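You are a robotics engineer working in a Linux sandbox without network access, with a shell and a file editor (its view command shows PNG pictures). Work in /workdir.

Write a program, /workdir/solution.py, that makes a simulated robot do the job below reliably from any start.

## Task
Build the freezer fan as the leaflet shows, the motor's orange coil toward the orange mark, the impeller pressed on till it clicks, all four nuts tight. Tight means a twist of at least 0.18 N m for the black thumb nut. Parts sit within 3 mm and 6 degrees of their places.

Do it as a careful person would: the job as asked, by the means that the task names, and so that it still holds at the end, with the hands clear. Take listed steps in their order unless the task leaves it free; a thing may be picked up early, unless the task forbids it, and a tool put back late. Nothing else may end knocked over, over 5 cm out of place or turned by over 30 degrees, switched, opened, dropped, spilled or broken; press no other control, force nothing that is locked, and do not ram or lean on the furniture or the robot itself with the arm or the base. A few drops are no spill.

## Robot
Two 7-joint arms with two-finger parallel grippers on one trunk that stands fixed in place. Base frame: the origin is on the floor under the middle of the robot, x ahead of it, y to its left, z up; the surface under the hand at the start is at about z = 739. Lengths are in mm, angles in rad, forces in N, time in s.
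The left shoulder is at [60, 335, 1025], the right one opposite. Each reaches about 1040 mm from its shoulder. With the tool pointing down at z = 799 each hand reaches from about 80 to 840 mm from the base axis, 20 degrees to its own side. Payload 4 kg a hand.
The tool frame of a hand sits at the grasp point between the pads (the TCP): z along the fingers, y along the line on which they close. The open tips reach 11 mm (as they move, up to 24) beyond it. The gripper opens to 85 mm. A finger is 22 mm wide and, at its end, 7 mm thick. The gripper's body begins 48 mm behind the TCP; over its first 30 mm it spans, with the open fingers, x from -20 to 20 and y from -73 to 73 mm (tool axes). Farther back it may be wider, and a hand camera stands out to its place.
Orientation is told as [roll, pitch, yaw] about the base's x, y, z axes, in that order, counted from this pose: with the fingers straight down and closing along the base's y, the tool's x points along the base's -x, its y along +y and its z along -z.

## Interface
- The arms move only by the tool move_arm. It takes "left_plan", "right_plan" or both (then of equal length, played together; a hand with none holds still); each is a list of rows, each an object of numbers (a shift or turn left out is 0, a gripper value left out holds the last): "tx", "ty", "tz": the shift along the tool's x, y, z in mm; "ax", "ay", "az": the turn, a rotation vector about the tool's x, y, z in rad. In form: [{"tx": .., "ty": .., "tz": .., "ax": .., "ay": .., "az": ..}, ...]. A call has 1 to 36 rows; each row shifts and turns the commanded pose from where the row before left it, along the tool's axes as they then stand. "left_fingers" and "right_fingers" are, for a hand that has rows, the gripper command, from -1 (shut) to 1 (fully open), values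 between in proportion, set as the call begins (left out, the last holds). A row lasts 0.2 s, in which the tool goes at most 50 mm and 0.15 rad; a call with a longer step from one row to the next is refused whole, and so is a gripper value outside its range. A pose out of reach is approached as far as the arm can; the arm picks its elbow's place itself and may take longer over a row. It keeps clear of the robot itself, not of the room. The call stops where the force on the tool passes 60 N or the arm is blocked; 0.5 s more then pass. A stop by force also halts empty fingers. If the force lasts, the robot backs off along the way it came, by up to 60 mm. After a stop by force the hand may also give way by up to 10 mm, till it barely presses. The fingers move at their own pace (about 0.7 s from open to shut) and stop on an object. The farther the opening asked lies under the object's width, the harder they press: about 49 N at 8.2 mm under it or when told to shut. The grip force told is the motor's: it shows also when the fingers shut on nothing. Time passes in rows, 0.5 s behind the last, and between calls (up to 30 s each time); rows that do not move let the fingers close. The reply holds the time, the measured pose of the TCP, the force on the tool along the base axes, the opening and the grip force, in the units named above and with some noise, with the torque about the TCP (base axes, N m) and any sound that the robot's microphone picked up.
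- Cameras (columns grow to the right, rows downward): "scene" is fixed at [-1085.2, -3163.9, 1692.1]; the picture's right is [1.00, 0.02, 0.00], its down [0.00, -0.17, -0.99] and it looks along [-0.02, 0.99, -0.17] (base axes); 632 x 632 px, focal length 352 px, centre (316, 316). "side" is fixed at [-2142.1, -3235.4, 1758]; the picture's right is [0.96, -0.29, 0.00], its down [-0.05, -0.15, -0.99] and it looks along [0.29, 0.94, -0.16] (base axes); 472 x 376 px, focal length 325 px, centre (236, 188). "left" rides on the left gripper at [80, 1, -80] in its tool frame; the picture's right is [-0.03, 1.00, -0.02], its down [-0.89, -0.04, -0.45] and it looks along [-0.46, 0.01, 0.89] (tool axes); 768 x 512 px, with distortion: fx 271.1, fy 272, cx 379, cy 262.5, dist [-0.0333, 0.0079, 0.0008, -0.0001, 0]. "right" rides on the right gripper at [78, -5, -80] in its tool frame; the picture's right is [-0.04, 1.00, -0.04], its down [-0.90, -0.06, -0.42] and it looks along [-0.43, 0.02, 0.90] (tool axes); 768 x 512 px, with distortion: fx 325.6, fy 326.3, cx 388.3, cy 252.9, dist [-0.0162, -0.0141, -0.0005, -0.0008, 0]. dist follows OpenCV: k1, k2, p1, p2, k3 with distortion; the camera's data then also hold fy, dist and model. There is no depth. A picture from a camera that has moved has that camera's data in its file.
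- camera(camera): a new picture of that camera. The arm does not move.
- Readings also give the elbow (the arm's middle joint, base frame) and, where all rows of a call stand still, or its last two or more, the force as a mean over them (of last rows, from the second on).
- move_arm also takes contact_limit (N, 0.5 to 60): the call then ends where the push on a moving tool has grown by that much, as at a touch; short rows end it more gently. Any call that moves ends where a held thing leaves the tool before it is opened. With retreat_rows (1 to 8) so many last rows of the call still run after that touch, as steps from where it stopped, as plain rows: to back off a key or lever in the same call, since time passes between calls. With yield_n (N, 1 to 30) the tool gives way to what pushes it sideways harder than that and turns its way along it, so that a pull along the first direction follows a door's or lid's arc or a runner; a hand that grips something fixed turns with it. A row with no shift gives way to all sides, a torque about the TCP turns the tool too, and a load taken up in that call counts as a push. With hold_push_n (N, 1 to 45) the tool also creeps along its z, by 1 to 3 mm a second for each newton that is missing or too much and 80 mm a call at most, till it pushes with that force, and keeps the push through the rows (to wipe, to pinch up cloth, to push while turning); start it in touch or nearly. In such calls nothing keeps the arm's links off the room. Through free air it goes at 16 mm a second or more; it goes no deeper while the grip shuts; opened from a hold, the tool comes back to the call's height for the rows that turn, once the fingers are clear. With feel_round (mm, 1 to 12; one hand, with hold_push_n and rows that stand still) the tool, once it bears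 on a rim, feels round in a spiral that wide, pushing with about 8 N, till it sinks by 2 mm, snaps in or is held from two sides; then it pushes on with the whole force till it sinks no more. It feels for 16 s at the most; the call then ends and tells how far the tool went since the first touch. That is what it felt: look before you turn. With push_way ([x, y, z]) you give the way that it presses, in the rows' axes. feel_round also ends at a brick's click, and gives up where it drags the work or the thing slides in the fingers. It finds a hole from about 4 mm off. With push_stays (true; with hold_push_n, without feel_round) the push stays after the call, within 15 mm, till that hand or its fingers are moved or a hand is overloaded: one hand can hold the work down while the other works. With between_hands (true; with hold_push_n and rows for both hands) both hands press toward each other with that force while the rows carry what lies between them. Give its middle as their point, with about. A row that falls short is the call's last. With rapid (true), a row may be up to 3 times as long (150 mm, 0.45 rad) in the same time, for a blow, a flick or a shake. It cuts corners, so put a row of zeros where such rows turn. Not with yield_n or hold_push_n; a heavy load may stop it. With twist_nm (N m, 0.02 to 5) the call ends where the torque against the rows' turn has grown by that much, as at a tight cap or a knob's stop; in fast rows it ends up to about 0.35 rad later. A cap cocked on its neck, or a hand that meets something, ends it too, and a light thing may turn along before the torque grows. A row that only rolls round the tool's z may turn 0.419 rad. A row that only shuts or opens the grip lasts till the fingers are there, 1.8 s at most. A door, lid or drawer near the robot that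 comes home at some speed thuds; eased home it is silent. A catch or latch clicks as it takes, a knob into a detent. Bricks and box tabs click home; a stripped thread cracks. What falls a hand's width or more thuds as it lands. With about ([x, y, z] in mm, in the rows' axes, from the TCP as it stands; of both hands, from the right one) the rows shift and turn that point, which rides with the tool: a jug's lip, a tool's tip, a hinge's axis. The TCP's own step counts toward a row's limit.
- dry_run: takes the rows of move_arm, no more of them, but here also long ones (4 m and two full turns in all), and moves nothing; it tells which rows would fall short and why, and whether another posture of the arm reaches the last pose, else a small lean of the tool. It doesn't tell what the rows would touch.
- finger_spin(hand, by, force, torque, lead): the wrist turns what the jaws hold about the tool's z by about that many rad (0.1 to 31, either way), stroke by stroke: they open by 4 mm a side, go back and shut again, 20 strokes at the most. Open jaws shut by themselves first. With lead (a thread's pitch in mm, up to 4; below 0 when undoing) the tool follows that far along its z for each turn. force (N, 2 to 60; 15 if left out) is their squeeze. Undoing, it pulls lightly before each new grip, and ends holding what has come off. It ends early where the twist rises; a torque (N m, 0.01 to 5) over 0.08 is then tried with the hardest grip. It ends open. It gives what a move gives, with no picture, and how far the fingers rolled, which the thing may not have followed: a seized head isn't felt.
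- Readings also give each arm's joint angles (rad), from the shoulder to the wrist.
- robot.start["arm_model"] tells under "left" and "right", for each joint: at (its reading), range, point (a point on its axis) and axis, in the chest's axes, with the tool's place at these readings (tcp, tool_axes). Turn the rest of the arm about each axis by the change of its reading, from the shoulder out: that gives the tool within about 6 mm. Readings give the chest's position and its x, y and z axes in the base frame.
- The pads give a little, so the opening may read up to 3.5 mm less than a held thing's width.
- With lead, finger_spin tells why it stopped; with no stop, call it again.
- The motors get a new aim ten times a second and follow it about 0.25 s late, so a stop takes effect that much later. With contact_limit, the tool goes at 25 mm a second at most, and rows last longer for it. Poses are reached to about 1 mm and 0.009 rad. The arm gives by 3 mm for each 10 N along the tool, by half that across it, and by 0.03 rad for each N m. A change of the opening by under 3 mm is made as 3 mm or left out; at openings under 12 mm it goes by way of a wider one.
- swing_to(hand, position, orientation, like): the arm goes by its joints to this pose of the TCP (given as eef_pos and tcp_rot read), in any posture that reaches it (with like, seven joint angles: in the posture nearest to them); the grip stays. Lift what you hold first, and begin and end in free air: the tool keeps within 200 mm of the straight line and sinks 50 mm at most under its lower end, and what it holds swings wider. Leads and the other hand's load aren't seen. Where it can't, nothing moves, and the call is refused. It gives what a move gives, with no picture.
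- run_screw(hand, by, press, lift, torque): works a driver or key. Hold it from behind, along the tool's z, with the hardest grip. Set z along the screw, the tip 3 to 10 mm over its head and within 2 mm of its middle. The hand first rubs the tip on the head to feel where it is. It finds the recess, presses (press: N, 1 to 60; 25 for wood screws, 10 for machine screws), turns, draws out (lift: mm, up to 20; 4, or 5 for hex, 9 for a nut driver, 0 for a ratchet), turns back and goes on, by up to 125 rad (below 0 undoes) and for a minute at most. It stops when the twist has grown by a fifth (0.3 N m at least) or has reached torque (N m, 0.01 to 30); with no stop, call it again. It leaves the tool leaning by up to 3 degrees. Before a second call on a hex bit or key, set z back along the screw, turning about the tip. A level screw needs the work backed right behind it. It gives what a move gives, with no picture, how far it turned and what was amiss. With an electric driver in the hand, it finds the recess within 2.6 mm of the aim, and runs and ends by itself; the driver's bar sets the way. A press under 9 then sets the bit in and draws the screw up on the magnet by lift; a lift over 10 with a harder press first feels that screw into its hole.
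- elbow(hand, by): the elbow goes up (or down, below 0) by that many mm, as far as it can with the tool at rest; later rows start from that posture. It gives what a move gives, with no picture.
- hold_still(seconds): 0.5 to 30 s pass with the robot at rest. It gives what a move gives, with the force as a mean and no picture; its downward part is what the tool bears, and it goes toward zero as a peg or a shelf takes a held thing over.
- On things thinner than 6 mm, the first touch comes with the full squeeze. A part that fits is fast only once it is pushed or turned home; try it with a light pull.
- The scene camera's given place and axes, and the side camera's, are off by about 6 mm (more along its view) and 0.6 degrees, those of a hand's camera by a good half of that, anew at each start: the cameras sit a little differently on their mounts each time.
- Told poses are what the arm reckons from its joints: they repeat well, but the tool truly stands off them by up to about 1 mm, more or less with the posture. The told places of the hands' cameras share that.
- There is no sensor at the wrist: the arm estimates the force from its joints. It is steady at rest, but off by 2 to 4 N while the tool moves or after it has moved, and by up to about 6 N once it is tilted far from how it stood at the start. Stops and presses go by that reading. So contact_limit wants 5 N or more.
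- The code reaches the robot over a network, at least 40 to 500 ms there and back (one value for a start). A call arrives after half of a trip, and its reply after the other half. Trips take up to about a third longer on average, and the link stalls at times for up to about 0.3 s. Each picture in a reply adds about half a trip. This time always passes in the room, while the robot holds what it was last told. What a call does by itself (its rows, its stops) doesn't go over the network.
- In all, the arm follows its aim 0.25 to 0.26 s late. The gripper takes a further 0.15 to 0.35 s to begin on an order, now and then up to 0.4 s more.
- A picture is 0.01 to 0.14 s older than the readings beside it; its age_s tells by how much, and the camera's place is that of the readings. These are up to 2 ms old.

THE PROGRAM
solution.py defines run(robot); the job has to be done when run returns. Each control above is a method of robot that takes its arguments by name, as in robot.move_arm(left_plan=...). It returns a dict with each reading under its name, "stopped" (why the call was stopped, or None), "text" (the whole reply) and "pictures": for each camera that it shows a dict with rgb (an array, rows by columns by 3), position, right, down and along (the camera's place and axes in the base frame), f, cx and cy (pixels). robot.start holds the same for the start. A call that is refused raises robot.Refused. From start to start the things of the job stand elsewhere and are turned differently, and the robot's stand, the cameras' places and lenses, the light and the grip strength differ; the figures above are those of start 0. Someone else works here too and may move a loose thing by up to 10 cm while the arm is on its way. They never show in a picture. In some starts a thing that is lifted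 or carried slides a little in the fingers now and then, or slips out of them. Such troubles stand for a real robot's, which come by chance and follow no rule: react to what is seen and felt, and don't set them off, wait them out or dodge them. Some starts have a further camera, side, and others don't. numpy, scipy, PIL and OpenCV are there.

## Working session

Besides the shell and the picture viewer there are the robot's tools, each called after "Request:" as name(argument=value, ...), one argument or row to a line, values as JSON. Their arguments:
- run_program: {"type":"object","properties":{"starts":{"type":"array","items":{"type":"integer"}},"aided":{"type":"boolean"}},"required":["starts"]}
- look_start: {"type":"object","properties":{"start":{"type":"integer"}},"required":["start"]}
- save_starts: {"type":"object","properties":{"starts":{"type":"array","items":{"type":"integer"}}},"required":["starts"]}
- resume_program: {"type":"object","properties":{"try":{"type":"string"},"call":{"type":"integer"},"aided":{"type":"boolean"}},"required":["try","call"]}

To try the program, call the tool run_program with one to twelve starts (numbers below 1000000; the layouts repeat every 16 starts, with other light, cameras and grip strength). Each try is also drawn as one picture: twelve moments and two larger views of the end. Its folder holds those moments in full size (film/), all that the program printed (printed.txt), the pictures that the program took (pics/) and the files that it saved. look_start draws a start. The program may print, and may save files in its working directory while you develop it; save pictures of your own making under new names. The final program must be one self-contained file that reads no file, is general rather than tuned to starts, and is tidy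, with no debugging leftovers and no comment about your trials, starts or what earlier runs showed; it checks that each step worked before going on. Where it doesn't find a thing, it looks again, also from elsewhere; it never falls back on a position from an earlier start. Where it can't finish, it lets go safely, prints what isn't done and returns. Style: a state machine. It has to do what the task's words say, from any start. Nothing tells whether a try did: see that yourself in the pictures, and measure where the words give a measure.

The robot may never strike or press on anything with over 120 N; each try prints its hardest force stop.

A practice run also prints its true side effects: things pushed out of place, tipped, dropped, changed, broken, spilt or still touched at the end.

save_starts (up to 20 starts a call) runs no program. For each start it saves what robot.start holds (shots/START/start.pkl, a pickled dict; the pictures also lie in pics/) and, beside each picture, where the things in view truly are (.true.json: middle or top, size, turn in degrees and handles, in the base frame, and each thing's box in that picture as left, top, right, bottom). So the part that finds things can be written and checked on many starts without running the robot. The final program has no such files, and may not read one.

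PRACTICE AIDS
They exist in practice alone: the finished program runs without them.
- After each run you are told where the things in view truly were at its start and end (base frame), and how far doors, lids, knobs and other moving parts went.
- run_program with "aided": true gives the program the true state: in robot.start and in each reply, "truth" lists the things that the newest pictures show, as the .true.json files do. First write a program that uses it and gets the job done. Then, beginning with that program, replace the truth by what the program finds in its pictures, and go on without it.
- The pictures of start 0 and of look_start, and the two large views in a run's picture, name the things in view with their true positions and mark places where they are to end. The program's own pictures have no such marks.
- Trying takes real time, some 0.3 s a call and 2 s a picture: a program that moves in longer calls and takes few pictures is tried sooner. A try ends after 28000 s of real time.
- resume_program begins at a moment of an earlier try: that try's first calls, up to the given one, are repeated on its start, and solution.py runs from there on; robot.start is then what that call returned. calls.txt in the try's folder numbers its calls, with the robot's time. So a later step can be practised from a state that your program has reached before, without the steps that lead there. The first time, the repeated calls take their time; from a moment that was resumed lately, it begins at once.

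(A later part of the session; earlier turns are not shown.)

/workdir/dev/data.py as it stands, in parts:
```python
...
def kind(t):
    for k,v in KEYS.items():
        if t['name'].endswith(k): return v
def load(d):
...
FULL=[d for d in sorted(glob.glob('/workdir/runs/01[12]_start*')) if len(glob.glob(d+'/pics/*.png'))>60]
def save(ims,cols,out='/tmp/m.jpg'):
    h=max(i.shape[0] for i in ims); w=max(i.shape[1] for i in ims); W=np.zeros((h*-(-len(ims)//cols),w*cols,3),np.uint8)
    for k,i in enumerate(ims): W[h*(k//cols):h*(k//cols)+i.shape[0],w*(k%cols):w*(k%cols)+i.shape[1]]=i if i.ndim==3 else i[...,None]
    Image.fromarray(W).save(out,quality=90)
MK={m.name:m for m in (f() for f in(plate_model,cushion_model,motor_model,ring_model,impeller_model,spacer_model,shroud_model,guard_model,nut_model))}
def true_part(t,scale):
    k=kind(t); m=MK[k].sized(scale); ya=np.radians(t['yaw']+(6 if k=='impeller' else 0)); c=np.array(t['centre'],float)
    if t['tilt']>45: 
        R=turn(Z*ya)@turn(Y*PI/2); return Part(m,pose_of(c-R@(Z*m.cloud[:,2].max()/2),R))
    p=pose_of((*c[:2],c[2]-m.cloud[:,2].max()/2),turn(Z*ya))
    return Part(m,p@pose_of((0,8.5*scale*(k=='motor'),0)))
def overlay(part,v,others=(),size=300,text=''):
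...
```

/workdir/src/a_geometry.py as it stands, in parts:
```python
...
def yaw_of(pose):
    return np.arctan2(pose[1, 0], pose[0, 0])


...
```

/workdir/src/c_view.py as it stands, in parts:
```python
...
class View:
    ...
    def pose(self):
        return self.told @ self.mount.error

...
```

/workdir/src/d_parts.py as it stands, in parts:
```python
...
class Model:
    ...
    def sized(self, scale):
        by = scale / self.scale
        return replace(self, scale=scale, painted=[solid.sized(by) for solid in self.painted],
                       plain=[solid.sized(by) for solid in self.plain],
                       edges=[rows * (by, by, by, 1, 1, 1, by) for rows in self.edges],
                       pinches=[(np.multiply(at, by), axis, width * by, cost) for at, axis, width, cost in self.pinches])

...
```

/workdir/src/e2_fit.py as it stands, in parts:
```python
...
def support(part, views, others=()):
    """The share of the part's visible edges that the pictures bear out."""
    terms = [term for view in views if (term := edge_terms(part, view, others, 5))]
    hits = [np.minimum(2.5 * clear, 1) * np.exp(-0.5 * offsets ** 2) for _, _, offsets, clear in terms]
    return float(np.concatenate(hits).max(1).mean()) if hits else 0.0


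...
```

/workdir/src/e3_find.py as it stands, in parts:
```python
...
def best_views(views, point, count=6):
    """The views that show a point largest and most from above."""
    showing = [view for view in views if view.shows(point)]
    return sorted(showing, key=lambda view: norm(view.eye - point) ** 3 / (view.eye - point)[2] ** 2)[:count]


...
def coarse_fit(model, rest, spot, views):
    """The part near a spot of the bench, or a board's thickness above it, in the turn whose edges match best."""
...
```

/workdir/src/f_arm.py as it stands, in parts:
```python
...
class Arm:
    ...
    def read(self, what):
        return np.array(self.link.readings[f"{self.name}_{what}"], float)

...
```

```bash
cd /workdir && cat src/f_arm.py src/h_space.py; cat dev/data.py dev/t_find.py dev/collect.py
```

```text
# -------------------------------------------------------------------------------------------- arms

UPPER_ARM, FOREARM, WRIST_TO_TCP = 420.8, 314.4, 309.5
LONGEST_STRETCH = 726.0
WIDE_OPEN = 85.0


class Setback(Exception):
    """A step did not work; the job looks again and tries anew."""


class Link:
    """The robot's controls, with the newest readings kept."""

    def __init__(self, robot):
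        self.robot = robot
        self.readings = dict(robot.start)

    def call(self, control, **arguments):
        try:
            reply = getattr(self.robot, control)(**arguments)
        except self.robot.Refused as refusal:
            raise Setback(f"{control} was refused: {refusal}") from refusal
        self.readings.update(reply)
        return reply


def camera_pose(picture):
    axes = np.array([picture["right"], picture["down"], picture["along"]]).T
    return pose_of(picture["position"], Rotation.from_matrix(axes).as_matrix())


def fell_short(reply):
    return bool(reply["stopped"]) or "out of reach" in reply["text"]


class Arm:
    """One arm, worked with its elbow up. Rows are relative, so the commanded pose is tracked in `aim`."""

    def __init__(self, link, name):
        self.link, self.name = link, name
        self.shoulder = (np.array(link.readings["arm_model"][name]["point"][1]) + link.readings["chest position"])
        self.side = np.sign(self.shoulder[1])
        self.aim = self.pose
        self.mount_error = np.eye(4)
        self.mount = inverse(self.pose) @ camera_pose(link.readings["pictures"][name])

    def read(self, what):
        return np.array(self.link.readings[f"{self.name}_{what}"], float)

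    @property
    def pose(self):
        return pose_of(self.read("eef_pos"), Rotation.from_euler("xyz", self.read("tcp_rot")).as_matrix() @ DOWN)

    @property
    def opening(self):
        return float(self.read("width"))

    def bearing(self, point):
        return np.arctan2(point[1] - self.shoulder[1], point[0] - self.shoulder[0])

    def stance(self, position, roll, lean=(0, 0, 0)):
        """A tool pose from its lean and its roll; at roll 0, the wrist's stop, the camera is on the shoulder's side."""
        leaning = turn(lean)
        wrist = position + leaning[:, 2] * WRIST_TO_TCP
        return pose_of(position, leaning @ turn(Z * (self.bearing(wrist) + roll)) @ DOWN)

    def roll_and_lean(self, pose):
        lean = swing(-Z, pose[:3, 2])
        upright = turn(lean).T @ pose[:3, :3] @ DOWN
        return (yaw_of(upright) - self.bearing(apply(pose, -WRIST_TO_TCP * Z))) % TAU, lean

    def posture(self, poses):
        """For each pose: the wrist's stretch from the shoulder, its bend and twist, and where the elbow will be."""
        fingers, camera_side = poses[..., :3, 2], poses[..., :3, 0]
        out = poses[..., :3, 3] - WRIST_TO_TCP * fingers - self.shoulder
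        stretch, leftward = norm(out), unit(np.cross(Z, out))
        along = (UPPER_ARM ** 2 - FOREARM ** 2 + stretch[..., None] ** 2) / (2 * stretch[..., None])
        arch, upward = np.sqrt(np.maximum(UPPER_ARM ** 2 - along ** 2, 0)), np.cross(unit(out), leftward)
        forearm = unit(out - along * unit(out) - arch * upward)
        bend = np.arccos((forearm * fingers).sum(-1)) * np.sign(forearm[..., 2] - fingers[..., 2])
        twist = np.arctan2((np.cross(camera_side, forearm) * fingers).sum(-1), (forearm * camera_side).sum(-1))
        swivel = (-0.73 * np.sign(twist) * np.maximum(np.abs(twist) - 1.3, 0))[..., None]
        elbow = self.shoulder + along * unit(out) + arch * (np.cos(swivel) * upward + np.sin(swivel) * leftward)
        return stretch, bend, twist, elbow

    def reaches(self, poses):
        """Whether each pose keeps the joints off their stops and the arm out of the unseen room at its side."""
        stretch, bend, twist, elbow = self.posture(poses)
        wrist = poses[..., :3, 3] - WRIST_TO_TCP * poses[..., :3, 2]
        inside = [self.side * (point[..., 1] - self.shoulder[1]) < room + 1.5 * np.maximum(point[..., 0] - 440, 0)
                  for point, room in ((elbow, 70), (wrist, 60), (poses[..., :3, 3] + 80 * poses[..., :3, 0], 100))]
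        return ((stretch > 300) & (stretch < LONGEST_STRETCH) & (bend > 0.25) & (bend < 1.9) & (np.abs(twist) < 2.75)
                & np.all(inside, 0))

    def route(self, start, goal, step):
        """Poses on the straight way, rolling the way round that does not pass the wrist's stop."""
        (roll, lean), (last_roll, last_lean) = self.roll_and_lean(start), self.roll_and_lean(goal)
        count = max(1, int(np.ceil(norm(goal[:3, 3] - start[:3, 3]) / step)))
        while True:
            poses = [self.stance(start[:3, 3] + share * (goal[:3, 3] - start[:3, 3]), roll + share * (last_roll - roll),
                                 lean + share * (last_lean - lean)) for share in np.linspace(0, 1, count + 1)]
            if all(norm(rotvec_of(inverse(a) @ b)) < min(0.14, 0.03 * step) for a, b in itertools.pairwise(poses)):
                return poses[1:]
            count += 1 + count // 8

    def play(self, poses, opening=None, **options):
        """Runs through the poses, one row each, and gives the last reply; it ends at the first stop."""
        if opening is not None:
            options[f"{self.name}_fingers"] = float(np.clip(2 * opening / WIDE_OPEN - 1, -1, 1))
        for first in range(0, len(poses), 36):
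            rows = []
            for pose in poses[first:first + 36]:
                change = inverse(self.aim) @ pose
                numbers = np.round([*change[:3, 3], *rotvec_of(change)], 6).tolist()
                rows.append(dict(zip(("tx", "ty", "tz", "ax", "ay", "az"), numbers)))
                self.aim = pose
            reply = self.link.call("move_arm", **{f"{self.name}_plan": rows}, **options)
            if fell_short(reply) or "hold_push_n" in options:
                self.aim = self.pose
                break
        return reply

    def move(self, *goals, step=40.0, opening=None):
        """Goes through free air, coming to rest at each goal."""
        poses = [self.aim]
        for goal in goals:
            poses += self.route(poses[-1], goal, step) + [goal]
        reply = self.play(poses[1:], opening)
        if fell_short(reply):
            raise Setback(f"the {self.name} arm stopped on its way: {reply['stopped'] or 'out of reach'}")
        off = inverse(self.aim) @ self.pose
        self.aim = self.aim @ pose_of(0.5 * off[:3, 3], turn(0.5 * rotvec_of(off)))

    def fingers(self, opening):
        self.play([self.aim] * 5, opening)

    def control(self, name, **arguments):
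        reply = self.link.call(name, hand=self.name, **arguments)
        self.aim = self.pose
        return reply

    def look(self):
        picture = self.link.call("camera", camera=self.name)["pictures"][self.name]
        return View(picture, camera_pose(picture) @ self.mount_error, self.pose, self.opening)


# ------------------------------------------------------------------------------------- free space


class Terrain:
    """The height of whatever stands on the bench. What keeps above it can also come and go straight up."""
    grid = Grid(1.5)

    def __init__(self, floor, clouds):
        self.maps = {0: np.full(self.grid.shape, floor, np.float32)}
        for cloud in clouds:
            np.maximum.at(self.maps[0], self.grid.index(cloud), cloud[:, 2].astype(np.float32))

    def widened(self, margin):
        if margin not in self.maps:
            step = min(margin, 6)
            self.maps[margin] = cv2.dilate(self.widened(margin - step), disc(step / self.grid.cell))
        return self.maps[margin]

    def depth(self, poses, cloud, margin):
        """For each pose, how far the cloud dips into the terrain when that is widened by the margin."""
        heights, depths = self.widened(margin), [np.zeros(0)]
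        cloud = np.c_[cloud, np.ones(len(cloud))].astype(np.float32)
        for first in range(0, len(poses), 200):
            points = cloud @ np.asarray(poses[first:first + 200], np.float32)[:, :3].transpose(0, 2, 1)
            depths.append((heights[self.grid.index(points)] - points[..., 2]).max(1))
        return np.concatenate(depths)


@cache
def hand_cloud(opening):
    """Points on the fingers, the gripper's body, the cameras and the wrist, in the tool's frame."""
    solids = [*finger_solids(opening), block(16, 18, -100, -66, (80, 0)), block(30, 10, -140, -85, (60, 0)),
              block(45, 48, -185, -130, (35, 0)), tube(48, -WRIST_TO_TCP - 40, -150)]
    return np.vstack([solid.cloud(4.0) if solid.pose[2, 3] > tip_reach(opening) - 30 else
                      solid.grown(2.0).cloud(7.0 if solid.pose[2, 3] > -100 else 20.0) for solid in solids])


def at_height(pose, z):
    return raised(pose, z - pose[2, 3])


def travel(arm, goal, terrain, load=None, opening=None):
    """Goes up, over all that is in the way with room to spare, and down to the goal."""
    clouds = [hand_cloud(round(width)) for width in {arm.opening, opening or arm.opening}]
    cloud = np.vstack(clouds + ([load.cloud[::3]] if load else []))
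    start = arm.aim
    across = [at_height(start, 0), *arm.route(at_height(start, 0), at_height(goal, 0), 12.0)]
    level = terrain.depth(across, cloud, 18).max() + 22
    goals = [at_height(pose, level) for pose in (start, goal) if pose[2, 3] < level - 1] + [goal]
    arm.move(*goals, step=25.0 if load else 45.0, opening=opening)


LEANS = [np.zeros(3)] + [polar(size, angle) for size in (0.22, 0.45, 0.7) for angle in np.arange(10) * TAU / 10]
SIGHT = turn(-Y * 0.38) @ Z


def outlook(arm, target, distance, terrain, earlier=(), load=None):
    """A free pose that shows the target clear of the fingers, from another side than the earlier views."""
    poses = np.array([arm.stance(target, roll, lean) for roll in np.linspace(0.8, TAU - 0.8, 13) for lean in LEANS])
    sights = poses[:, :3, :3] @ SIGHT
    poses[:, :3, 3] = target - distance * sights - poses[:, :3, :3] @ arm.mount[:3, 3]
    cloud = np.vstack([hand_cloud(round(arm.opening))[::2]] + ([load.cloud[::5]] if load else []))
    free = arm.reaches(poses) & arm.reaches(pose_of(Z * 25) @ poses) & (terrain.depth(poses, cloud, 18) < -15)
    if not free.any():
        return outlook(arm, target, distance + 50, terrain, earlier, load) if distance < 450 else None
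    slant = np.arccos(-sights[:, 2])
    cost = (3 * np.maximum(slant - 0.5, 0) + 0.3 * np.arccos(-poses[:, 2, 2].clip(-1, 1))
            + 0.15 * norm(rotvec_of(inverse(arm.aim) @ poses)) + norm(poses[:, :3, 3] - arm.aim[:3, 3]) / 1500)
    if earlier:
        apart = np.min([norm(sights - unit(target - view.eye)) for view in earlier], 0)
        cost -= 2.5 * np.minimum(apart, 0.75)
    return poses[np.where(free, cost, np.inf).argmin()]


import glob,json,pickle,os,time,sys
from PIL import Image
exec(compile(''.join(open(f).read() for f in sorted(glob.glob('/workdir/src/*.py'))),'SRC','exec'))
np.set_printoptions(precision=2,suppress=True,linewidth=200)
KEYS={'plate':'base plate','cushion':'cushion','fan motor':'motor','ring':'drip ring','impeller':'impeller','spacer':'spacer','shroud':'shroud','fan guard':'guard','nut':'nut'}
def kind(t):
    for k,v in KEYS.items():
        if t['name'].endswith(k): return v
def load(d):
    META,T=pickle.load(open(f'{d}/meta.pkl','rb'))
    fs=[f for f in sorted(glob.glob(f'{d}/pics/*.png')) if not os.path.basename(f).startswith('000')]
    V=[]; MT={'left':Mount(),'right':Mount()}
    for m,f in zip(META,fs):
        assert m['hand'] in f
        c=json.load(open(f[:-4]+'.json')); c['rgb']=np.array(Image.open(f).convert('RGB'))
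        v=View(c,MT[m['hand']],m['pose'],m['tool'],m['opening']); v.meta=m; v.tag=m['tag']; v.hand=m['hand']; v.file=f; V.append(v)
    return V,T
FULL=[d for d in sorted(glob.glob('/workdir/runs/01[12]_start*')) if len(glob.glob(d+'/pics/*.png'))>60]
def save(ims,cols,out='/tmp/m.jpg'):
    h=max(i.shape[0] for i in ims); w=max(i.shape[1] for i in ims); W=np.zeros((h*-(-len(ims)//cols),w*cols,3),np.uint8)
    for k,i in enumerate(ims): W[h*(k//cols):h*(k//cols)+i.shape[0],w*(k%cols):w*(k%cols)+i.shape[1]]=i if i.ndim==3 else i[...,None]
    Image.fromarray(W).save(out,quality=90)
MK={m.name:m for m in (f() for f in(plate_model,cushion_model,motor_model,ring_model,impeller_model,spacer_model,shroud_model,guard_model,nut_model))}
def true_part(t,scale):
    k=kind(t); m=MK[k].sized(scale); ya=np.radians(t['yaw']+(6 if k=='impeller' else 0)); c=np.array(t['centre'],float)
    if t['tilt']>45: 
        R=turn(Z*ya)@turn(Y*PI/2); return Part(m,pose_of(c-R@(Z*m.cloud[:,2].max()/2),R))
    p=pose_of((*c[:2],c[2]-m.cloud[:,2].max()/2),turn(Z*ya))
    return Part(m,p@pose_of((0,8.5*scale*(k=='motor'),0)))
def overlay(part,v,others=(),size=300,text=''):
    P=part.outline(v.eye)[0][part.visible(v,others)]; uv=v.project(P)
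    if len(uv)<8: return np.zeros((size,size,3),np.uint8)
    _,_,o,c=edge_terms(part,v,others,5); W=(np.minimum(2.5*c,1)*np.exp(-.5*o**2)).max(1)
    c=(uv.min(0)+uv.max(0))/2;k=size*.8/np.ptp(uv,axis=0).max();M=np.array([[k,0,size/2-k*c[0]],[0,k,size/2-k*c[1]]])
    im=cv2.warpAffine((255*(v.rgb/255)**.75).astype(np.uint8),M,(size,size),flags=cv2.INTER_CUBIC)
    for p,w in zip((uv-c)*k+size/2,W): cv2.circle(im,tuple(np.round(p).astype(int)),1,(0,255,0) if w>.5 else (255,0,255),-1)
    cv2.putText(im,text,(3,12),0,.45,(255,255,0),1)
    return im
exec(open('/workdir/dev/data.py').read())
OUT=pickle.load(open('/workdir/dev/fits.pkl','rb')); MM=pickle.load(open('/tmp/mounts.pkl','rb'))
for d in FULL:
    V,T=load(d); o=OUT[d]
    for v in V: v.mount.error=MM[d,v.hand]
    vs=[v for v in V if v.tag in('high','low')]; z=o['parts'][0][1][2,3]; print(d)
    for name,m in MK.items():
        m=m.sized(o['scale'] if name!='base plate' else .96); tr=np.array([true_part(t,m.scale).middle for t in T if kind(t)==name]); 
        for rest in [np.zeros(3)]+(list(m.rests) if name=='spacer' else []):
            t0=time.time(); h=Part(m,m.lying(rest,0,np.zeros(3))).middle[2]; H=hunches(m,vs,z+h+6); t1=time.time(); s=''
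            for k,sp in enumerate(H[:10 if name in('nut','spacer') else 3]):
                bv=best_views(vs,sp); p=fit(coarse_fit(m,rest,np.array([*sp[:2],z]),bv),bv,LOOSE); e=norm(tr-p.middle).min()
                s+=' %s%.2f/%.2f'%('*' if e<2.5 else '?%d:'%e if norm(tr-sp).min()<20 else '',support(p,bv),contrast(p,bv))
            print('  %-10s'%name,'%.1f %.1f'%(t1-t0,time.time()-t1),len(H),s)
import pickle
def run(robot):
    L=Link(robot); l,r=Arm(L,'left'),Arm(L,'right'); META=[]; T={}
    def note():
        for t in L.readings.get('truth',[]):
            if 'centre' in t: T[(t['name'],tuple(np.round(np.array(t['centre'])/3)))]=t
    note()
    def look(a,tag):
        v=a.look(); note(); META.append(dict(hand=a.name,tag=tag,pose=v.pose,tool=v.tool,opening=v.opening,elbow=a.read('elbow'),q=a.read('joint angles'),aim=a.aim,truth=L.readings.get('truth')))
        pickle.dump((META,list(T.values())),open('meta.pkl','wb')); return v
    l.control('swing_to',position=[300,335,1060],orientation=[0,0,PI/2],like=[0,0,0,1.8,0,1.3,1.57])
    r.control('swing_to',position=[400,-335,1060],orientation=[0,0,-PI/2],like=[0,0,0,1.8,0,1.3,1.57])
    print([a.read('joint angles').round(2).tolist() for a in(l,r)])
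    home=lambda a:a.stance(np.array([290,a.side*315,1060]),PI)
    for a in(l,r): a.move(home(a))
    for a in(l,r):
        for x,y,ro in((420,300,.9),(600,380,0),(620,130,-1.2),(560,40,1.5),(420,100,2.2),(400,280,2.3)):
            a.move(a.stance(np.array([x,a.side*y,1060]),PI+a.side*ro)); look(a,'high')
        a.move(home(a))
    M={'plate':plate_model(),'cushion':cushion_model(),'fan motor':motor_model(),'ring':ring_model(),'impeller':impeller_model(),'spacer':spacer_model(),'shroud':shroud_model(),'fan guard':guard_model(),'nut':nut_model()}
    things=[(k,t) for t in T.values() for k in M if t['name'].endswith(k)]
    plate=[t for k,t in things if k=='plate'][0]; z=plate['foot_top_z'][0]
    clouds=[block(t['size'][0]/2,t['size'][1]/2,t['foot_top_z'][1]-1,t['foot_top_z'][1],t['centre'],np.radians(t['yaw'])).cloud(4) for k,t in things]
    lf=[t for t in T.values() if 'leaflet' in t['name']][0]
    u,w=np.meshgrid(np.linspace(-.5,.5,120),np.linspace(-.5,.5,80)); ya=np.radians(lf['yaw']); ax=polar(1.,ya); bk=polar(1.,ya+PI/2); bk*=np.sign(bk[0])
    clouds.append(np.array(lf['centre'])+u.reshape(-1,1)*ax*lf['size'][0]+w.reshape(-1,1)*(bk*lf['size'][1]+Z*lf['size'][2])+Z*20)
    ter=Terrain(z+12,clouds)
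    def views(a,tg,d,n,tag):
        vs=[]
        for i in range(n):
            p=outlook(a,np.array(tg,float),d,ter,vs)
            if p is None: print('no outlook',tag,tg); return
            try: travel(a,p,ter)
            except Setback as e: print(tag,e,p[:3,3].round(),np.round(a.posture(p)[:3],2))
            vs.append(look(a,tag))
    for a in(l,r):
        for x,y in((430,400),(600,400),(770,400),(770,210),(600,210),(430,210),(430,20),(600,20),(770,20)): views(a,(x,a.side*y-(80 if a is r else 0),z+15),300,1,'low')
        views(a,(*plate['centre'][:2],z+30),250,6,'plate')
        for k,t in sorted(things,key=lambda q:q[1]['centre'][0]):
            if k!='plate' and a.side*(t['centre'][1]-plate['centre'][1])>0: views(a,t['centre'],200 if t['size'][0]>90 else 165,3,(k,tuple(t['centre'])))
        travel(a,home(a),ter)
    print(len(things),len(META))
```

```bash
cd /workdir && ls runs runs/011_start2 && ls runs/011_start2/pics | head -50 && cat dev/mont.py dev/show.sh dev/log.py truth.py; cat dev/expbase.py dev/exp1.py dev/exp3.py
```

```text
runs:
002_start0
003_start0
005_start0
006_start0
007_start0
008_start0
009_start0
010_start0
011_start12
011_start13
011_start15
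011_start2
011_start3
011_start4
011_start5
011_start8

runs/011_start2:
calls.txt
film
film.png
meta.pkl
pics
printed.txt
solution.py
000_left.json
000_left.png
000_right.json
000_right.png
000_scene.json
000_scene.png
000_side.json
000_side.png
009_left.json
009_left.png
011_left.json
011_left.png
014_left.json
014_left.png
017_left.json
017_left.png
019_left.json
019_left.png
022_left.json
022_left.png
026_right.json
026_right.png
029_right.json
029_right.png
031_right.json
031_right.png
034_right.json
034_right.png
036_right.json
036_right.png
039_right.json
039_right.png
043_left.json
043_left.png
045_left.json
045_left.png
048_left.json
048_left.png
050_left.json
050_left.png
053_left.json
053_left.png
055_left.json
055_left.png
058_left.json
058_left.png
060_left.json
060_left.png
063_left.json
063_left.png
import sys
from PIL import Image, ImageDraw
def mont(files,out,cols=2,rot=False,crop=None,scale=1):
    ims=[]
    for f in files:
        im=Image.open(f).convert('RGB')
        if crop: im=im.crop(crop)
        if rot: im=im.rotate(180)
        if scale!=1: im=im.resize((int(im.width*scale),int(im.height*scale)),Image.LANCZOS)
        ImageDraw.Draw(im).text((3,3),'/'.join(f.split('/')[-3:]),fill=(255,0,255))
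        ims.append(im)
    w=max(i.width for i in ims);h=max(i.height for i in ims)
    W=Image.new('RGB',(w*cols,h*((len(ims)+cols-1)//cols)))
    for k,im in enumerate(ims): W.paste(im,(w*(k%cols),h*(k//cols)))
    W.save(out,quality=92)
if __name__=='__main__':
    import argparse
    a=argparse.ArgumentParser(); a.add_argument('f',nargs='+'); a.add_argument('-o',default='/tmp/m.jpg'); a.add_argument('-c',type=int,default=2); a.add_argument('-r',action='store_true'); a.add_argument('-k'); a.add_argument('-s',type=float,default=1)
    a=a.parse_args(); mont(a.f,a.o,a.c,a.r,tuple(map(int,a.k.split(','))) if a.k else None,a.s)
sed -E "s/move_a //; s/\{'plan': /{/; s/\[-?0\.0[0-9]*, -?0\.0[0-9]*, (-?[0-9.]+)\]/\1/; s/'contact_limit'/cl/; s/'fingers'/f/; s/stopped in row/row/; s/ \[[0-9., ]*\] \{\}//" "$@" | grep -v "{2}" | cut -c1-260

import time as _t, pickle
np.set_printoptions(precision=2,suppress=True,linewidth=200)
_call=Link.call
Link.n=0
def _logged(self,control,**a):
    t=_t.time(); r=_call(self,control,**a); Link.n+=1
    h=a.get('hand') or ('left' if 'left_plan' in a else 'right' if 'right_plan' in a else getattr(Link,'h','left')); Link.h=h
    if control not in('camera','dry_run'):
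        ex=[l for l in r['text'].split('\n') if not l.startswith(('time_s','left_','right_','chest')) and 'allow a turn' not in l]
        print(f"#{Link.n} {r['time_s']} {h[0]} {control[:6]}",{k.replace(h+'_',''):(len(v) if k.endswith('plan') else np.round(v,2).tolist()) for k,v in a.items() if k!='hand'},r[h+'_eef_pos'],r[h+'_tcp_rot'],'F',r[h+'_ft_force'],'Mz',r[h+'_moment'][2],'w',r[h+'_width'],r[h+'_grasp_force'],' | '.join(ex).replace("the force on the tool changed by as much as was asked; the commanded pose now lies on the row's line, as far along as the tool got",'TOUCH'),f'({_t.time()-t:.1f}s)')
    return r
Link.call=_logged
import pickle,json,glob,sys,numpy as np
def load(i):
    T={}
    for f in glob.glob(f'shots/{i}/pics/*.true.json'):
        for t in json.load(open(f))['things']:
            k=(t['name'],tuple(t.get('centre',t.get('top',[0]))))
            if k not in T or 'size' in t: T[k]=t
    return [T[k] for k in sorted(T)]
if __name__=='__main__':
  for i in map(int,sys.argv[1:]):
    s=pickle.load(open(f'shots/{i}/start.pkl','rb'))
    print('---',i,s['left_eef_pos'],s['right_eef_pos'],[(c,p['f']) for c,p in s['pictures'].items()])
    for t in load(i):
        print('  ',t['name'][-8:],*[int(x) for x in t['centre']],'|',*[int(x) for x in t.get('size',[])],'|',t.get('yaw'),t.get('tilt'), end=';')
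    print()
def TP(x,y,z,yaw): return pose_of((x,y,z),turn(Z*np.radians(yaw))@DOWN)
def atz(p,z): q=p.copy(); q[2,3]=z; return q
_mv=Arm.move
def _safe(self,*g,**k):
    try: _mv(self,*g,**k)
    except Setback as e:
        print('SETBACK',e); self.look(); _mv(self,*g,**k)
Arm.move=_safe
def go(a,p,z=900,**k): a.move(atz(a.aim,max(z,a.aim[2,3])),atz(p,z),p,**k)
def settle(a,p):
    for i in range(2):
        if norm(a.pose[:2,3]-p[:2,3])<.6: break
        a.move(p)
def tr(a,name,show=True):
    a.look(); out=[t for t in a.link.readings.get('truth',[]) if name in t['name']]
    if show:
        for t in out: print('   TRUTH',t['name'],t['centre'],t.get('yaw'),t.get('tilt'),t.get('foot_top_z'),t.get('size'),{k:v for k,v in t.items() if k not in('name','centre','yaw','tilt','foot_top_z','size','box','boxes')})
    return out
def pick(a,x,y,yaw,width,tip,squeeze=9,z0=748,name=None):
    p=TP(x,y,z0+tip+tip_reach(width),yaw); go(a,raised(p,25),opening=width+11); a.move(p,step=10); settle(a,p); a.fingers(max(0,width-squeeze)); print('pick off',a.pose[:3,3]-p[:3,3])
    if name: tr(a,name)
    a.move(raised(p,60),step=20)
    if name: tr(a,name)
    return tip+tip_reach(width)
def down(a,p,lim=6,step=2): return a.play(a.route(a.aim,p,step),contact_limit=lim)
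def arms(robot):
    L=Link(robot)
    if 'arm_model' not in L.readings: L.readings['arm_model']={'left':{'point':[0,[60,335,0]]},'right':{'point':[0,[60,-335,0]]}}; print('no arm model')
    out=[]
    for n in('left','right'):
        if n not in L.readings.get('pictures',{}): L.call('camera',camera=n)
        out.append(Arm(L,n))
    return out
def home(l,r):
    l.control('swing_to',position=[300,335,1060],orientation=[0,0,PI/2],like=[0,0,0,1.8,0,1.3,1.57])
    r.control('swing_to',position=[400,-335,1060],orientation=[0,0,-PI/2],like=[0,0,0,1.8,0,1.3,1.57])
def park(a): go(a,a.stance(np.array([320,335 if a.side>0 else -400,1000]),a.roll_and_lean(a.aim)[0]),1000)
def run(robot):
    l,r=arms(robot); home(l,r)
    pl=lambda:park(l); pr=lambda:park(r)
    go(r,TP(624.6,-153.8,790,-139.5),opening=66); r.move(TP(624.6,-153.8,766.6,-139.5),step=8); r.fingers(48)
    r.move(TP(570,-135,766.6,-110),TP(480,-115,766.6,-105),step=8); r.fingers(66); P=r.pose; cx,cy=P[:2,3]; yw=np.degrees(yaw_of(P[:3,:3]@DOWN)); pr(); cy+=.7
    print('PLATE',cx,cy,yw); top=745.7
    studs=apply(pose_of((cx,cy,0),turn(Z*np.radians(yw))),np.c_[corners_of(60,60),np.zeros(4)])
    print('CUSHION'); u=polar(21.4,np.radians(-99.6+90)); h=pick(l,501.2+u[0],59.3+u[1],-99.6,5,5.5); u=polar(21.4,np.radians(yw+90)); p=TP(cx+u[0],cy+u[1],top+h,yw); go(l,raised(p,10)); settle(l,raised(p,10)); tr(l,'plate'); down(l,raised(p,-3)); print('seat',l.pose[2,3]-p[2,3]); l.fingers(16); l.move(raised(p,50)); tr(l,'cushion')
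    print('MOTOR'); h=pick(l,508.9,156,-67.2-90,48,14); p=TP(cx,cy,top+4+h,yw-90); go(l,raised(p,16)); settle(l,raised(p,16)); l.look(); down(l,raised(p,-5)); print('seat',l.pose[2,3]-p[2,3]); l.fingers(58); l.move(raised(p,70)); tr(l,'fan motor'); pl()
    print('RING'); h=pick(r,689.5,-402.3,-50,29,2,4,name='ring'); p=TP(cx,cy,top+41+h,yw); go(r,raised(p,35)); settle(r,raised(p,35)); r.look(); down(r,raised(p,-5)); print('seat',r.pose[2,3]-p[2,3]); r.play([r.aim]*6,hold_push_n=12); print('seat',r.pose[2,3]-p[2,3]); r.fingers(40); r.move(raised(p,50)); tr(r,'ring')
    print('IMP'); h=pick(r,494.3,-359,-105,27,19.5,name='impel'); p=TP(cx,cy,top+51+h,yw); go(r,raised(p,26),910); settle(r,raised(p,26)); r.look(); down(r,raised(p,-5)); print('seat',r.pose[2,3]-p[2,3]);tr(r,'impel')
    for f in(10,20,30,40): r.play([r.aim]*5,hold_push_n=f); print('seat',r.pose[2,3]-p[2,3]); tr(r,'impel')
    r.fingers(40); r.move(raised(p,40)); tr(r,'impel'); pr()
    for (x,y,ya),s in zip(((564,235,180),(580,130.7,-90),(746,209,180),(581,163,180)),studs):
        print('SPACER'); h=pick(l,x,y,ya,19,36,5); p=TP(*s[:2],top+h,ya); go(l,raised(p,110),935); settle(l,raised(p,110)); l.look(); down(l,raised(p,90));  down(l,raised(p,-3),step=5); print('seat',l.pose[2,3]-p[2,3]); l.fingers(30); l.move(raised(p,85)); l.look()
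    tr(l,'spacer')
    print('SHROUD'); u=polar(56,np.radians(-175.6-90)); h=pick(l,700.9+u[0],55.3+u[1],-175.6,4,21,name='shroud'); u=polar(56,np.radians(yw-180)); p=TP(cx+u[0],cy+u[1],top+48.2+h,yw-90)
    go(l,raised(p,63),925); settle(l,raised(p,63)); tr(l,'shroud'); down(l,raised(p,-3)); print('seat',l.pose[2,3]-p[2,3]); l.look(); l.fingers(16); l.move(raised(p,85)); tr(l,'shroud'); pl()
    print('GUARD'); h=pick(r,675.7,-545.8,-168.9+90,22,6,name='fan guard'); p=TP(cx,cy,top+83.9+h,yw); go(r,raised(p,26)); settle(r,raised(p,26)); r.look(); down(r,raised(p,-3)); print('seat',r.pose[2,3]-p[2,3]); r.fingers(32); r.move(raised(p,60)); tr(r,'fan guard')
    print('NUT'); h=pick(r,484.5,-443.6,-105,26,4.5); p=TP(*studs[0][:2],850.4+h,-105); go(r,raised(p,6)); settle(r,raised(p,6)); r.look(); down(r,raised(p,-18),step=1); print('seat',r.pose[2,3]-p[2,3]); tr(r,'nut')
    for i in range(2): r.control('finger_spin',by=12,lead=1.5,torque=.25); print('seat',r.pose[2,3]-p[2,3]); tr(r,'nut')
def roll(a,by,step=.41,opening=None,pre=0,**k):
    n=int(np.ceil(abs(by)/step)); p=a.aim
    return a.play([p]*pre+[p@spun(by*(i+1)/n) for i in range(n)],opening,**k)
def run(robot):
    l,r=arms(robot)
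    rep=r.control('finger_spin',by=20,lead=1.0,torque=.3); print(rep['text']); print({k:v for k,v in rep.items() if not k.startswith(('left','right','text','truth','pictures'))}); tr(r,'nut'); tr(r,'plate')
    print('roll',r.roll_and_lean(r.pose))
    r.fingers(10); print(r.read('moment')); roll(r,.3,.02,twist_nm=.3); print(r.read('moment')); r.play([r.aim]*3); tr(r,'nut'); tr(r,'plate'); r.fingers(36); r.move(raised(r.aim,40))
    print('NUT2'); h=pick(r,652,-361,-105,26,4.5); t=tr(r,'plate'); p=r.stance(np.array([555,-73.5,850.4+h]),5.8); go(r,raised(p,6)); settle(r,raised(p,6)); r.look(); down(r,raised(p,-18),step=2); print('seat',r.pose[2,3]-p[2,3]); tr(r,'nut')
    base=r.aim.copy()
    for i in range(8):
        rep=roll(r,5.3,twist_nm=.15); print(r.read('moment'),r.read('joint angles'))
        tr(r,'nut'); 
        if rep['stopped']: 
            r.play([r.aim]*3); tr(r,'plate')
            if i>3: break
        roll(r,r.roll_and_lean(r.aim)[0]-5.8,opening=35,pre=3); base=raised(base,-.85); r.play([base]*4,22)
    r.fingers(10); print(r.read('moment')); roll(r,.3,.02,twist_nm=.3); print(r.read('moment')); r.play([r.aim]*3); tr(r,'nut'); tr(r,'plate'); r.fingers(36); r.move(raised(r.aim,40)); tr(r,'')
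```

```bash
cd /workdir && cat > /tmp/a.py <<'E'
exec(open('/workdir/dev/data.py').read())
V,T=load(FULL[2]); print(FULL)
save([v.rgb[::1,::1] for v in V if v.tag=='high'][:12:2],2)
E
python /tmp/a.py
```

```text
['/workdir/runs/011_start12', '/workdir/runs/011_start13', '/workdir/runs/011_start15', '/workdir/runs/011_start2', '/workdir/runs/011_start5']
```

View /tmp/m.jpg

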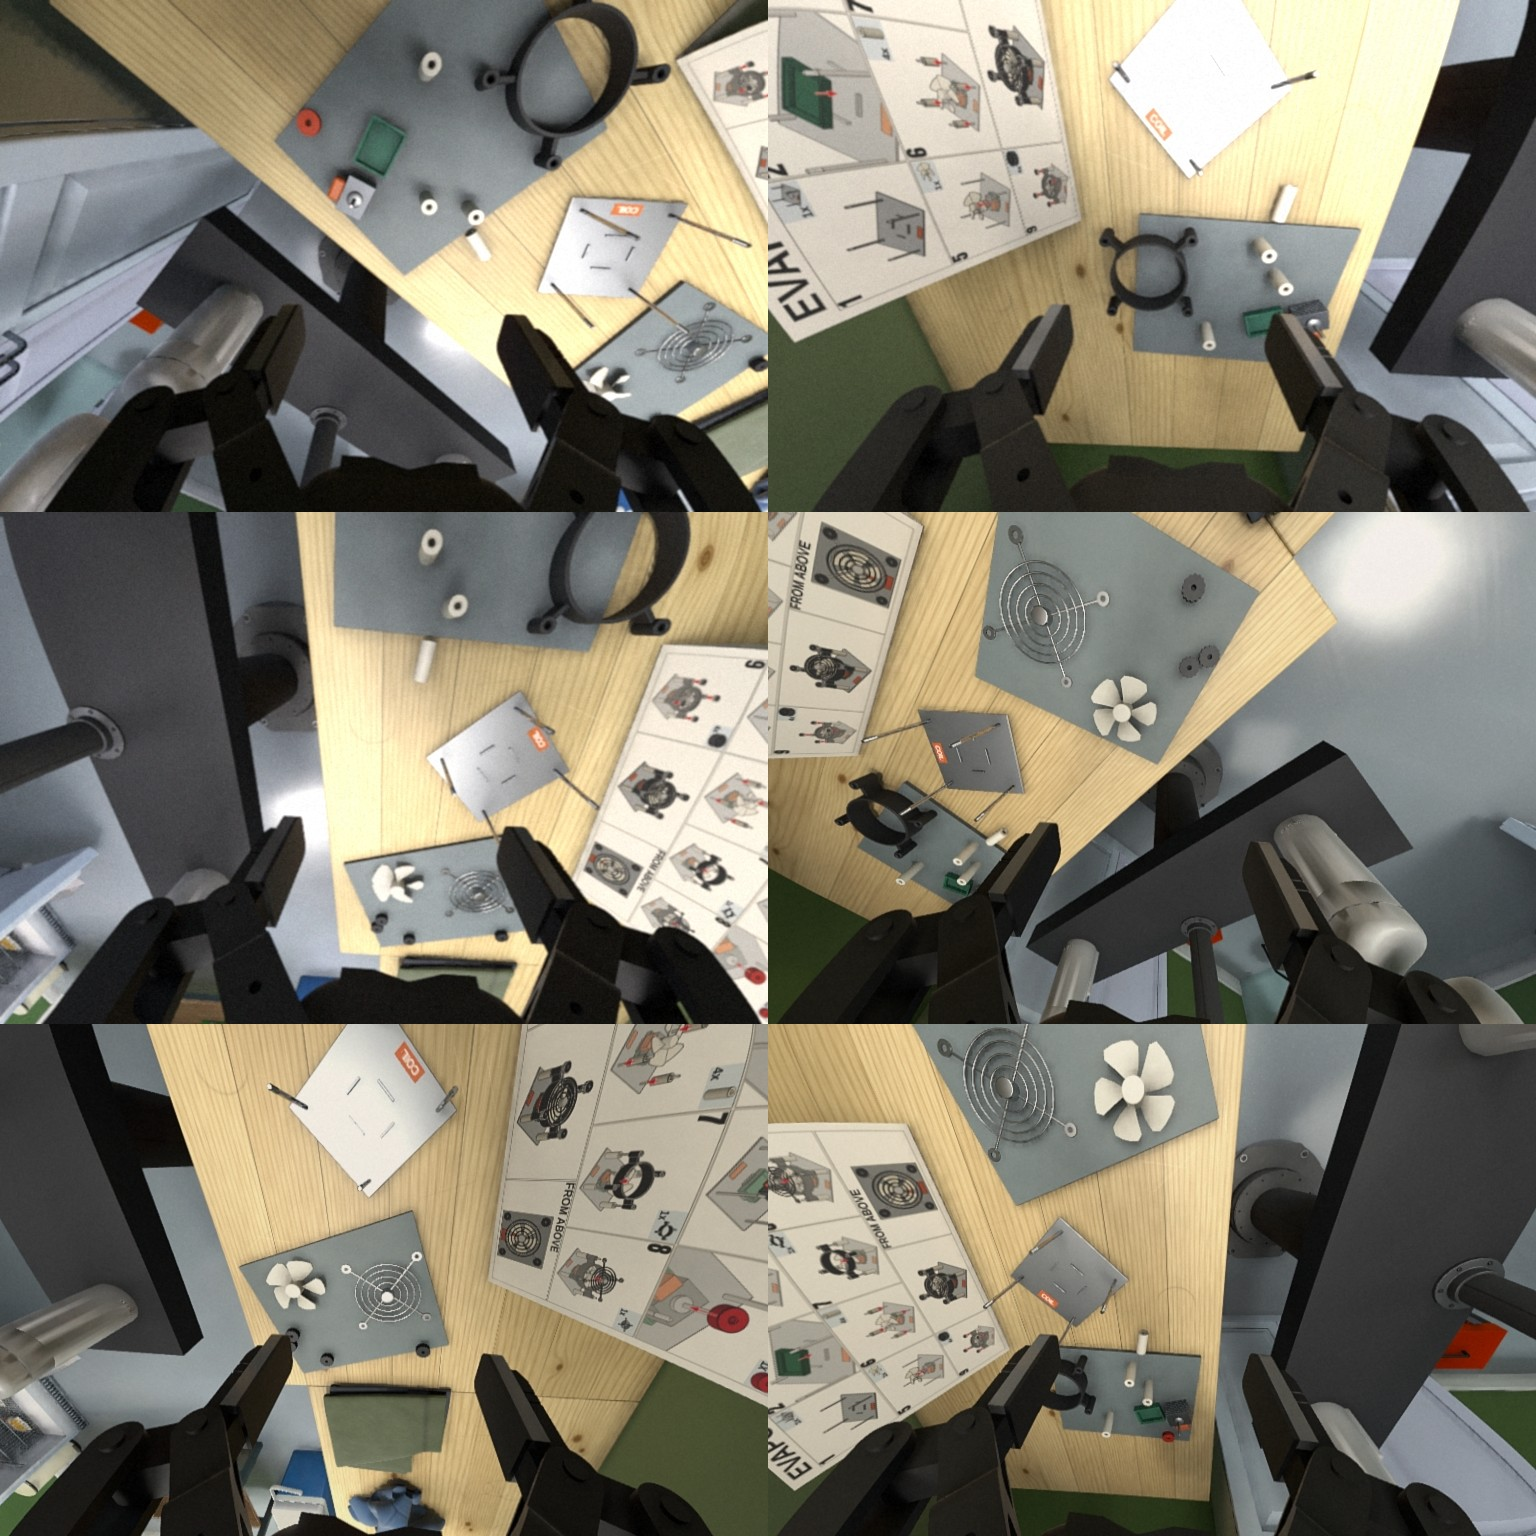

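```bash
cd /workdir && cp /tmp/mounts.pkl dev/mounts.pkl; cat > /tmp/a.py <<'E'
exec(open('/workdir/dev/data.py').read())
OUT=pickle.load(open('/workdir/dev/fits.pkl','rb')); MM=pickle.load(open('/workdir/dev/mounts.pkl','rb'))
ims=[]
for d in FULL:
    V,T=load(d); o=OUT[d]
    for v in V: v.mount.error=MM[d,v.hand]
    vs=[v for v in V if v.tag in('high','low')]; z=o['parts'][0][1][2,3]; print(d,z,o['scale'])
    for name in('impeller','cushion','spacer'):
        m=MK[name].sized(o['scale']); t=[t for t in T if kind(t)==name][-1]; tp=true_part(t,m.scale)
        sp=tp.middle; bv=best_views(vs,sp); c=coarse_fit(m,np.zeros(3),np.array([*sp[:2],z]),bv); p=fit(c,bv,LOOSE)
        print(name,t['foot_top_z'],t['size'],tp.pose[:3,3],c.pose[:3,3]-tp.pose[:3,3],p.pose[:3,3]-tp.pose[:3,3],np.degrees([yaw_of(tp.pose),yaw_of(c.pose),yaw_of(p.pose)])%(360/m.fold),'%.2f %.2f'%(support(tp,bv),support(p,bv)),m.middle)
        if name!='spacer': ims+=[overlay(tp,bv[0],size=250),overlay(p,bv[0],size=250)]
save(ims,4)
E
python /tmp/a.py
```

```text
/workdir/runs/011_start12 731.5425661238432 0.9769881232401372
impeller [739.0, 768.0] [101.0, 101.0, 28.0] [ 439.   -199.    740.03] [2.68 0.   0.51] [ 1.53  0.25 -1.02] [61.   61.11 60.79] 0.62 0.87 [ 0.    0.   13.97]
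cushion [739.0, 753.0] [60.0, 49.0, 14.0] [457.   209.   739.16] [ 0.    0.   -7.62] [-1.08  0.44 -6.7 ] [89.   90.93 88.18] 0.47 0.54 [0.   0.   4.88]
spacer [739.0, 788.0] [20.0, 19.0, 49.0] [465.   386.   739.58] [0.   0.   0.97] [-0.02  1.06 -0.77] [6.   0.   8.11] 0.63 0.77 [ 0.    0.   24.42]
/workdir/runs/011_start13 743.7201969026206 0.9941731898415969
impeller [752.0, 781.0] [103.0, 103.0, 29.0] [ 405.   -212.    752.78] [  2.69 -13.45  -9.06] [ -0.96 -12.64 -17.31] [14.   55.29 54.09] 0.05 0.16 [ 0.    0.   14.22]
cushion [752.0, 766.0] [61.0, 49.0, 14.0] [347.   336.   752.04] [0.   0.   0.68] [-0.82  1.99 -2.86] [176.   172.94 175.87] 0.52 0.61 [0.   0.   4.97]
spacer [752.0, 802.0] [20.0, 19.0, 50.0] [621.   222.   752.15] [0.   0.   0.57] [-0.06  0.48 -0.6 ] [10.    0.    9.72] 0.79 0.83 [ 0.    0.   24.85]
/workdir/runs/011_start15 740.228987385536 0.9818933184966
impeller [750.0, 779.0] [102.0, 102.0, 29.0] [ 456.   -255.    749.96] [ 0.    0.   -0.73] [ 0.66 -0.17  0.18] [2.   0.   1.81] 0.84 0.90 [ 0.    0.   14.04]
cushion [750.0, 764.0] [61.0, 49.0, 14.0] [434.   348.   750.13] [ 0.   2.5 -0.9] [ 0.13  3.04 -3.95] [19.   19.41 18.57] 0.41 0.51 [0.   0.   4.91]
spacer [738.0, 762.0] [20.0, 19.0, 49.0] [425.64 149.99 750.  ] [22.03 -5.32 -9.77] [ 24.12  -8.   -16.97] [8.   0.   5.36] 0.08 0.12 [ 0.    0.   24.55]
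/workdir/runs/011_start2 734.24337035221 0.953257350476613
impeller [742.0, 770.0] [99.0, 99.0, 28.0] [ 541.   -132.    742.37] [2.66 0.   0.87] [ 1.96  0.48 -1.88] [8.   5.19 7.53] 0.41 0.77 [ 0.    0.   13.63]
cushion [742.0, 756.0] [59.0, 48.0, 13.0] [482.   279.   742.33] [ 0.    2.48 -8.08] [ 0.48  0.15 -7.6 ] [95.   92.75 95.68] 0.46 0.59 [0.   0.   4.77]
spacer [742.0, 790.0] [19.0, 18.0, 48.0] [685.   469.   742.17] [2.32 0.   1.07] [ 1.47  0.37 -0.42] [10.    9.35  9.24] 0.43 0.75 [ 0.    0.   23.83]
/workdir/runs/011_start5 730.6694965438929 0.926004036018807
impeller [740.0, 767.0] [96.0, 96.0, 27.0] [ 493.   -167.    740.76] [13.21  2.64 -1.09] [15.33 -0.33  2.28] [36.   53.02 50.52] 0.06 0.11 [ 0.    0.   13.24]
cushion [740.0, 753.0] [57.0, 46.0, 13.0] [401.   258.   740.52] [-2.47  2.47 -9.85] [ 0.13  0.69 -6.73] [84.   81.37 83.53] 0.44 0.60 [0.   0.   4.61]
spacer [740.0, 787.0] [19.0, 18.0, 46.0] [473.   430.   739.85] [ 0.    0.   -0.18] [ 1.26  0.82 -0.72] [11.    9.58 10.07] 0.63 0.73 [ 0.    0.   23.15]
```

View /tmp/m.jpg

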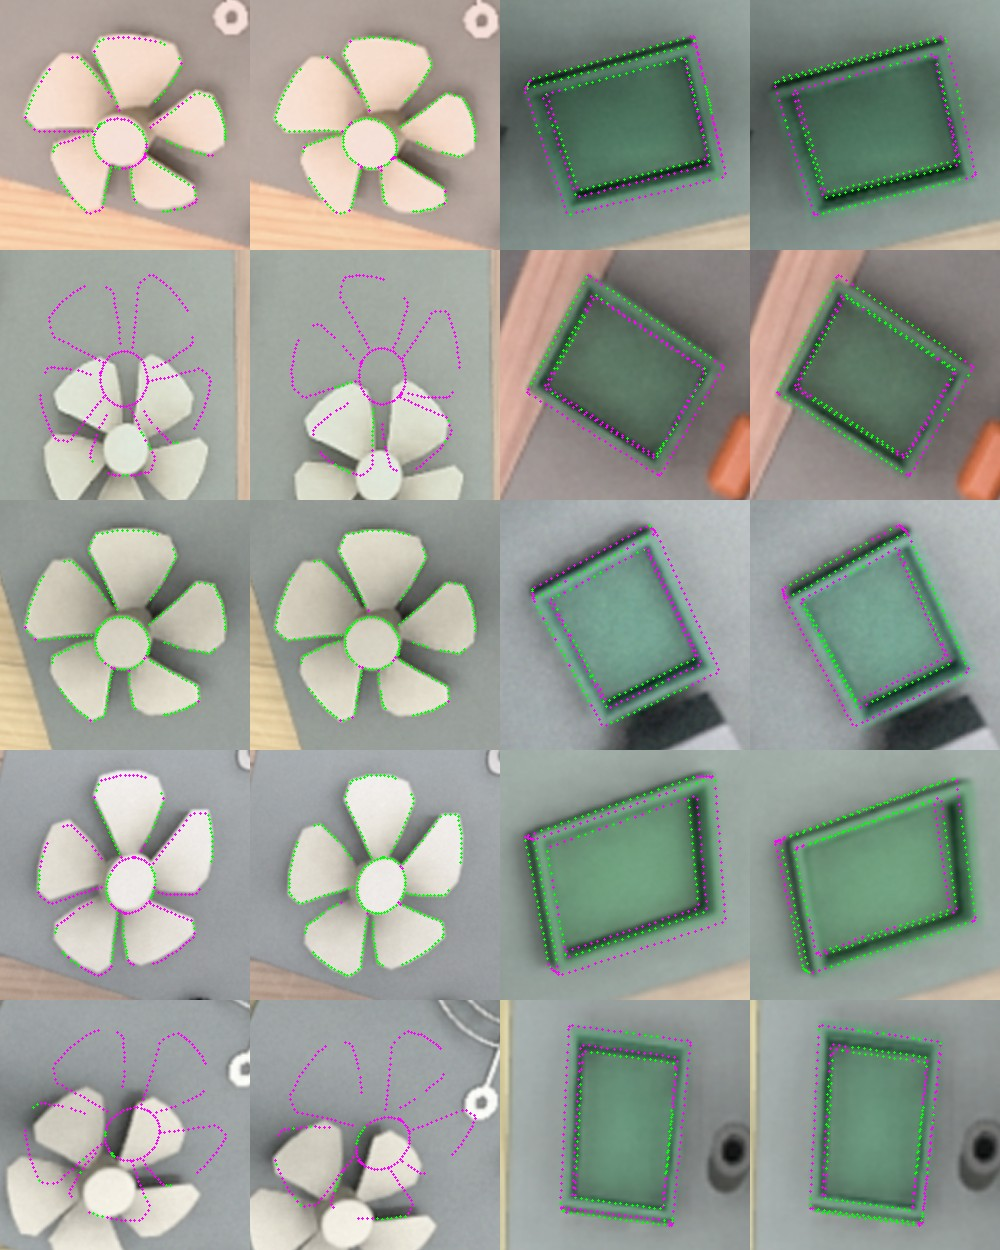

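```bash
cd /workdir && cat dev/dims2.py; cat > /tmp/a.py <<'E'
exec(open('/workdir/dev/data.py').read())
OUT=pickle.load(open('/workdir/dev/fits.pkl','rb')); MM=pickle.load(open('/workdir/dev/mounts.pkl','rb'))
ims=[]
for d in FULL[:1]+FULL[3:]:
    V,T=load(d); o=OUT[d]; print(o.keys())
    for v in V: v.mount.error=o['mounts'][v.hand] if 'mounts' in o else MM[d,v.hand]
    m=MK['cushion'].sized(o['scale']); t=[t for t in T if kind(t)=='cushion'][-1]; tp=true_part(t,m.scale)
    for v in V:
        if v.tag[0]=='cushion': ims+=[overlay(tp,v,size=440)]
save(ims,3)
E
python /tmp/a.py
```

```text
exec(open('/workdir/dev/data.py').read())
OUT=pickle.load(open('/workdir/dev/fits.pkl','rb')); ACC={}
for d in FULL:
    V,T=load(d); o=OUT[d]
    for v in V: v.mount.error=o['mounts'][v.hand]
    for name,pose,tag in o['parts']:
        if tilt_of(pose)>.5: continue
        m=MK[name].sized(o['scale']); p=Part(m,pose); gid=np.concatenate([np.full(len(e),i) for i,e in enumerate(m.edges)])
        for v in [v for v in V if v.tag==tag]:
            seen=p.visible(v); P,G,off,cl=edge_terms(p,v,(),6); rows=m.rows[seen]; al=rows[:,3:6]@pose[:3,:3].T
            outw=np.where(rows[:,6:]!=0,np.sign(rows[:,6:])*unit(np.cross(al,P-v.eye)),np.cross(al,Z))
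            E=np.c_[(G*outw).sum(1),G[:,2]]
            for g in set(gid[seen]): k=gid[seen]==g; ACC.setdefault((name,g),[]).append((E[k],off[k],cl[k]))
for (name,g),t in sorted(ACC.items()):
    E,off,cl=map(np.concatenate,zip(*t)); st=agree(E,off,cl,(2,2),np.zeros(2),np.geomspace(1.5,.7,20)); e=MK[name].edges[g]
    sup=(np.minimum(2.5*cl,1)*np.exp(-.5*(off-(E@st)[:,None])**2)).max(1).mean()
    if g<9 or g>15 and name=='guard': print('%-10s'%name,g,e[0,[0,1,2,6]].round(1),len(E),'out,dz',st,'sup %.2f'%sup)
dict_keys(['mounts', 'scale', 'parts'])
dict_keys(['mounts', 'scale', 'parts'])
dict_keys(['mounts', 'scale', 'parts'])
```

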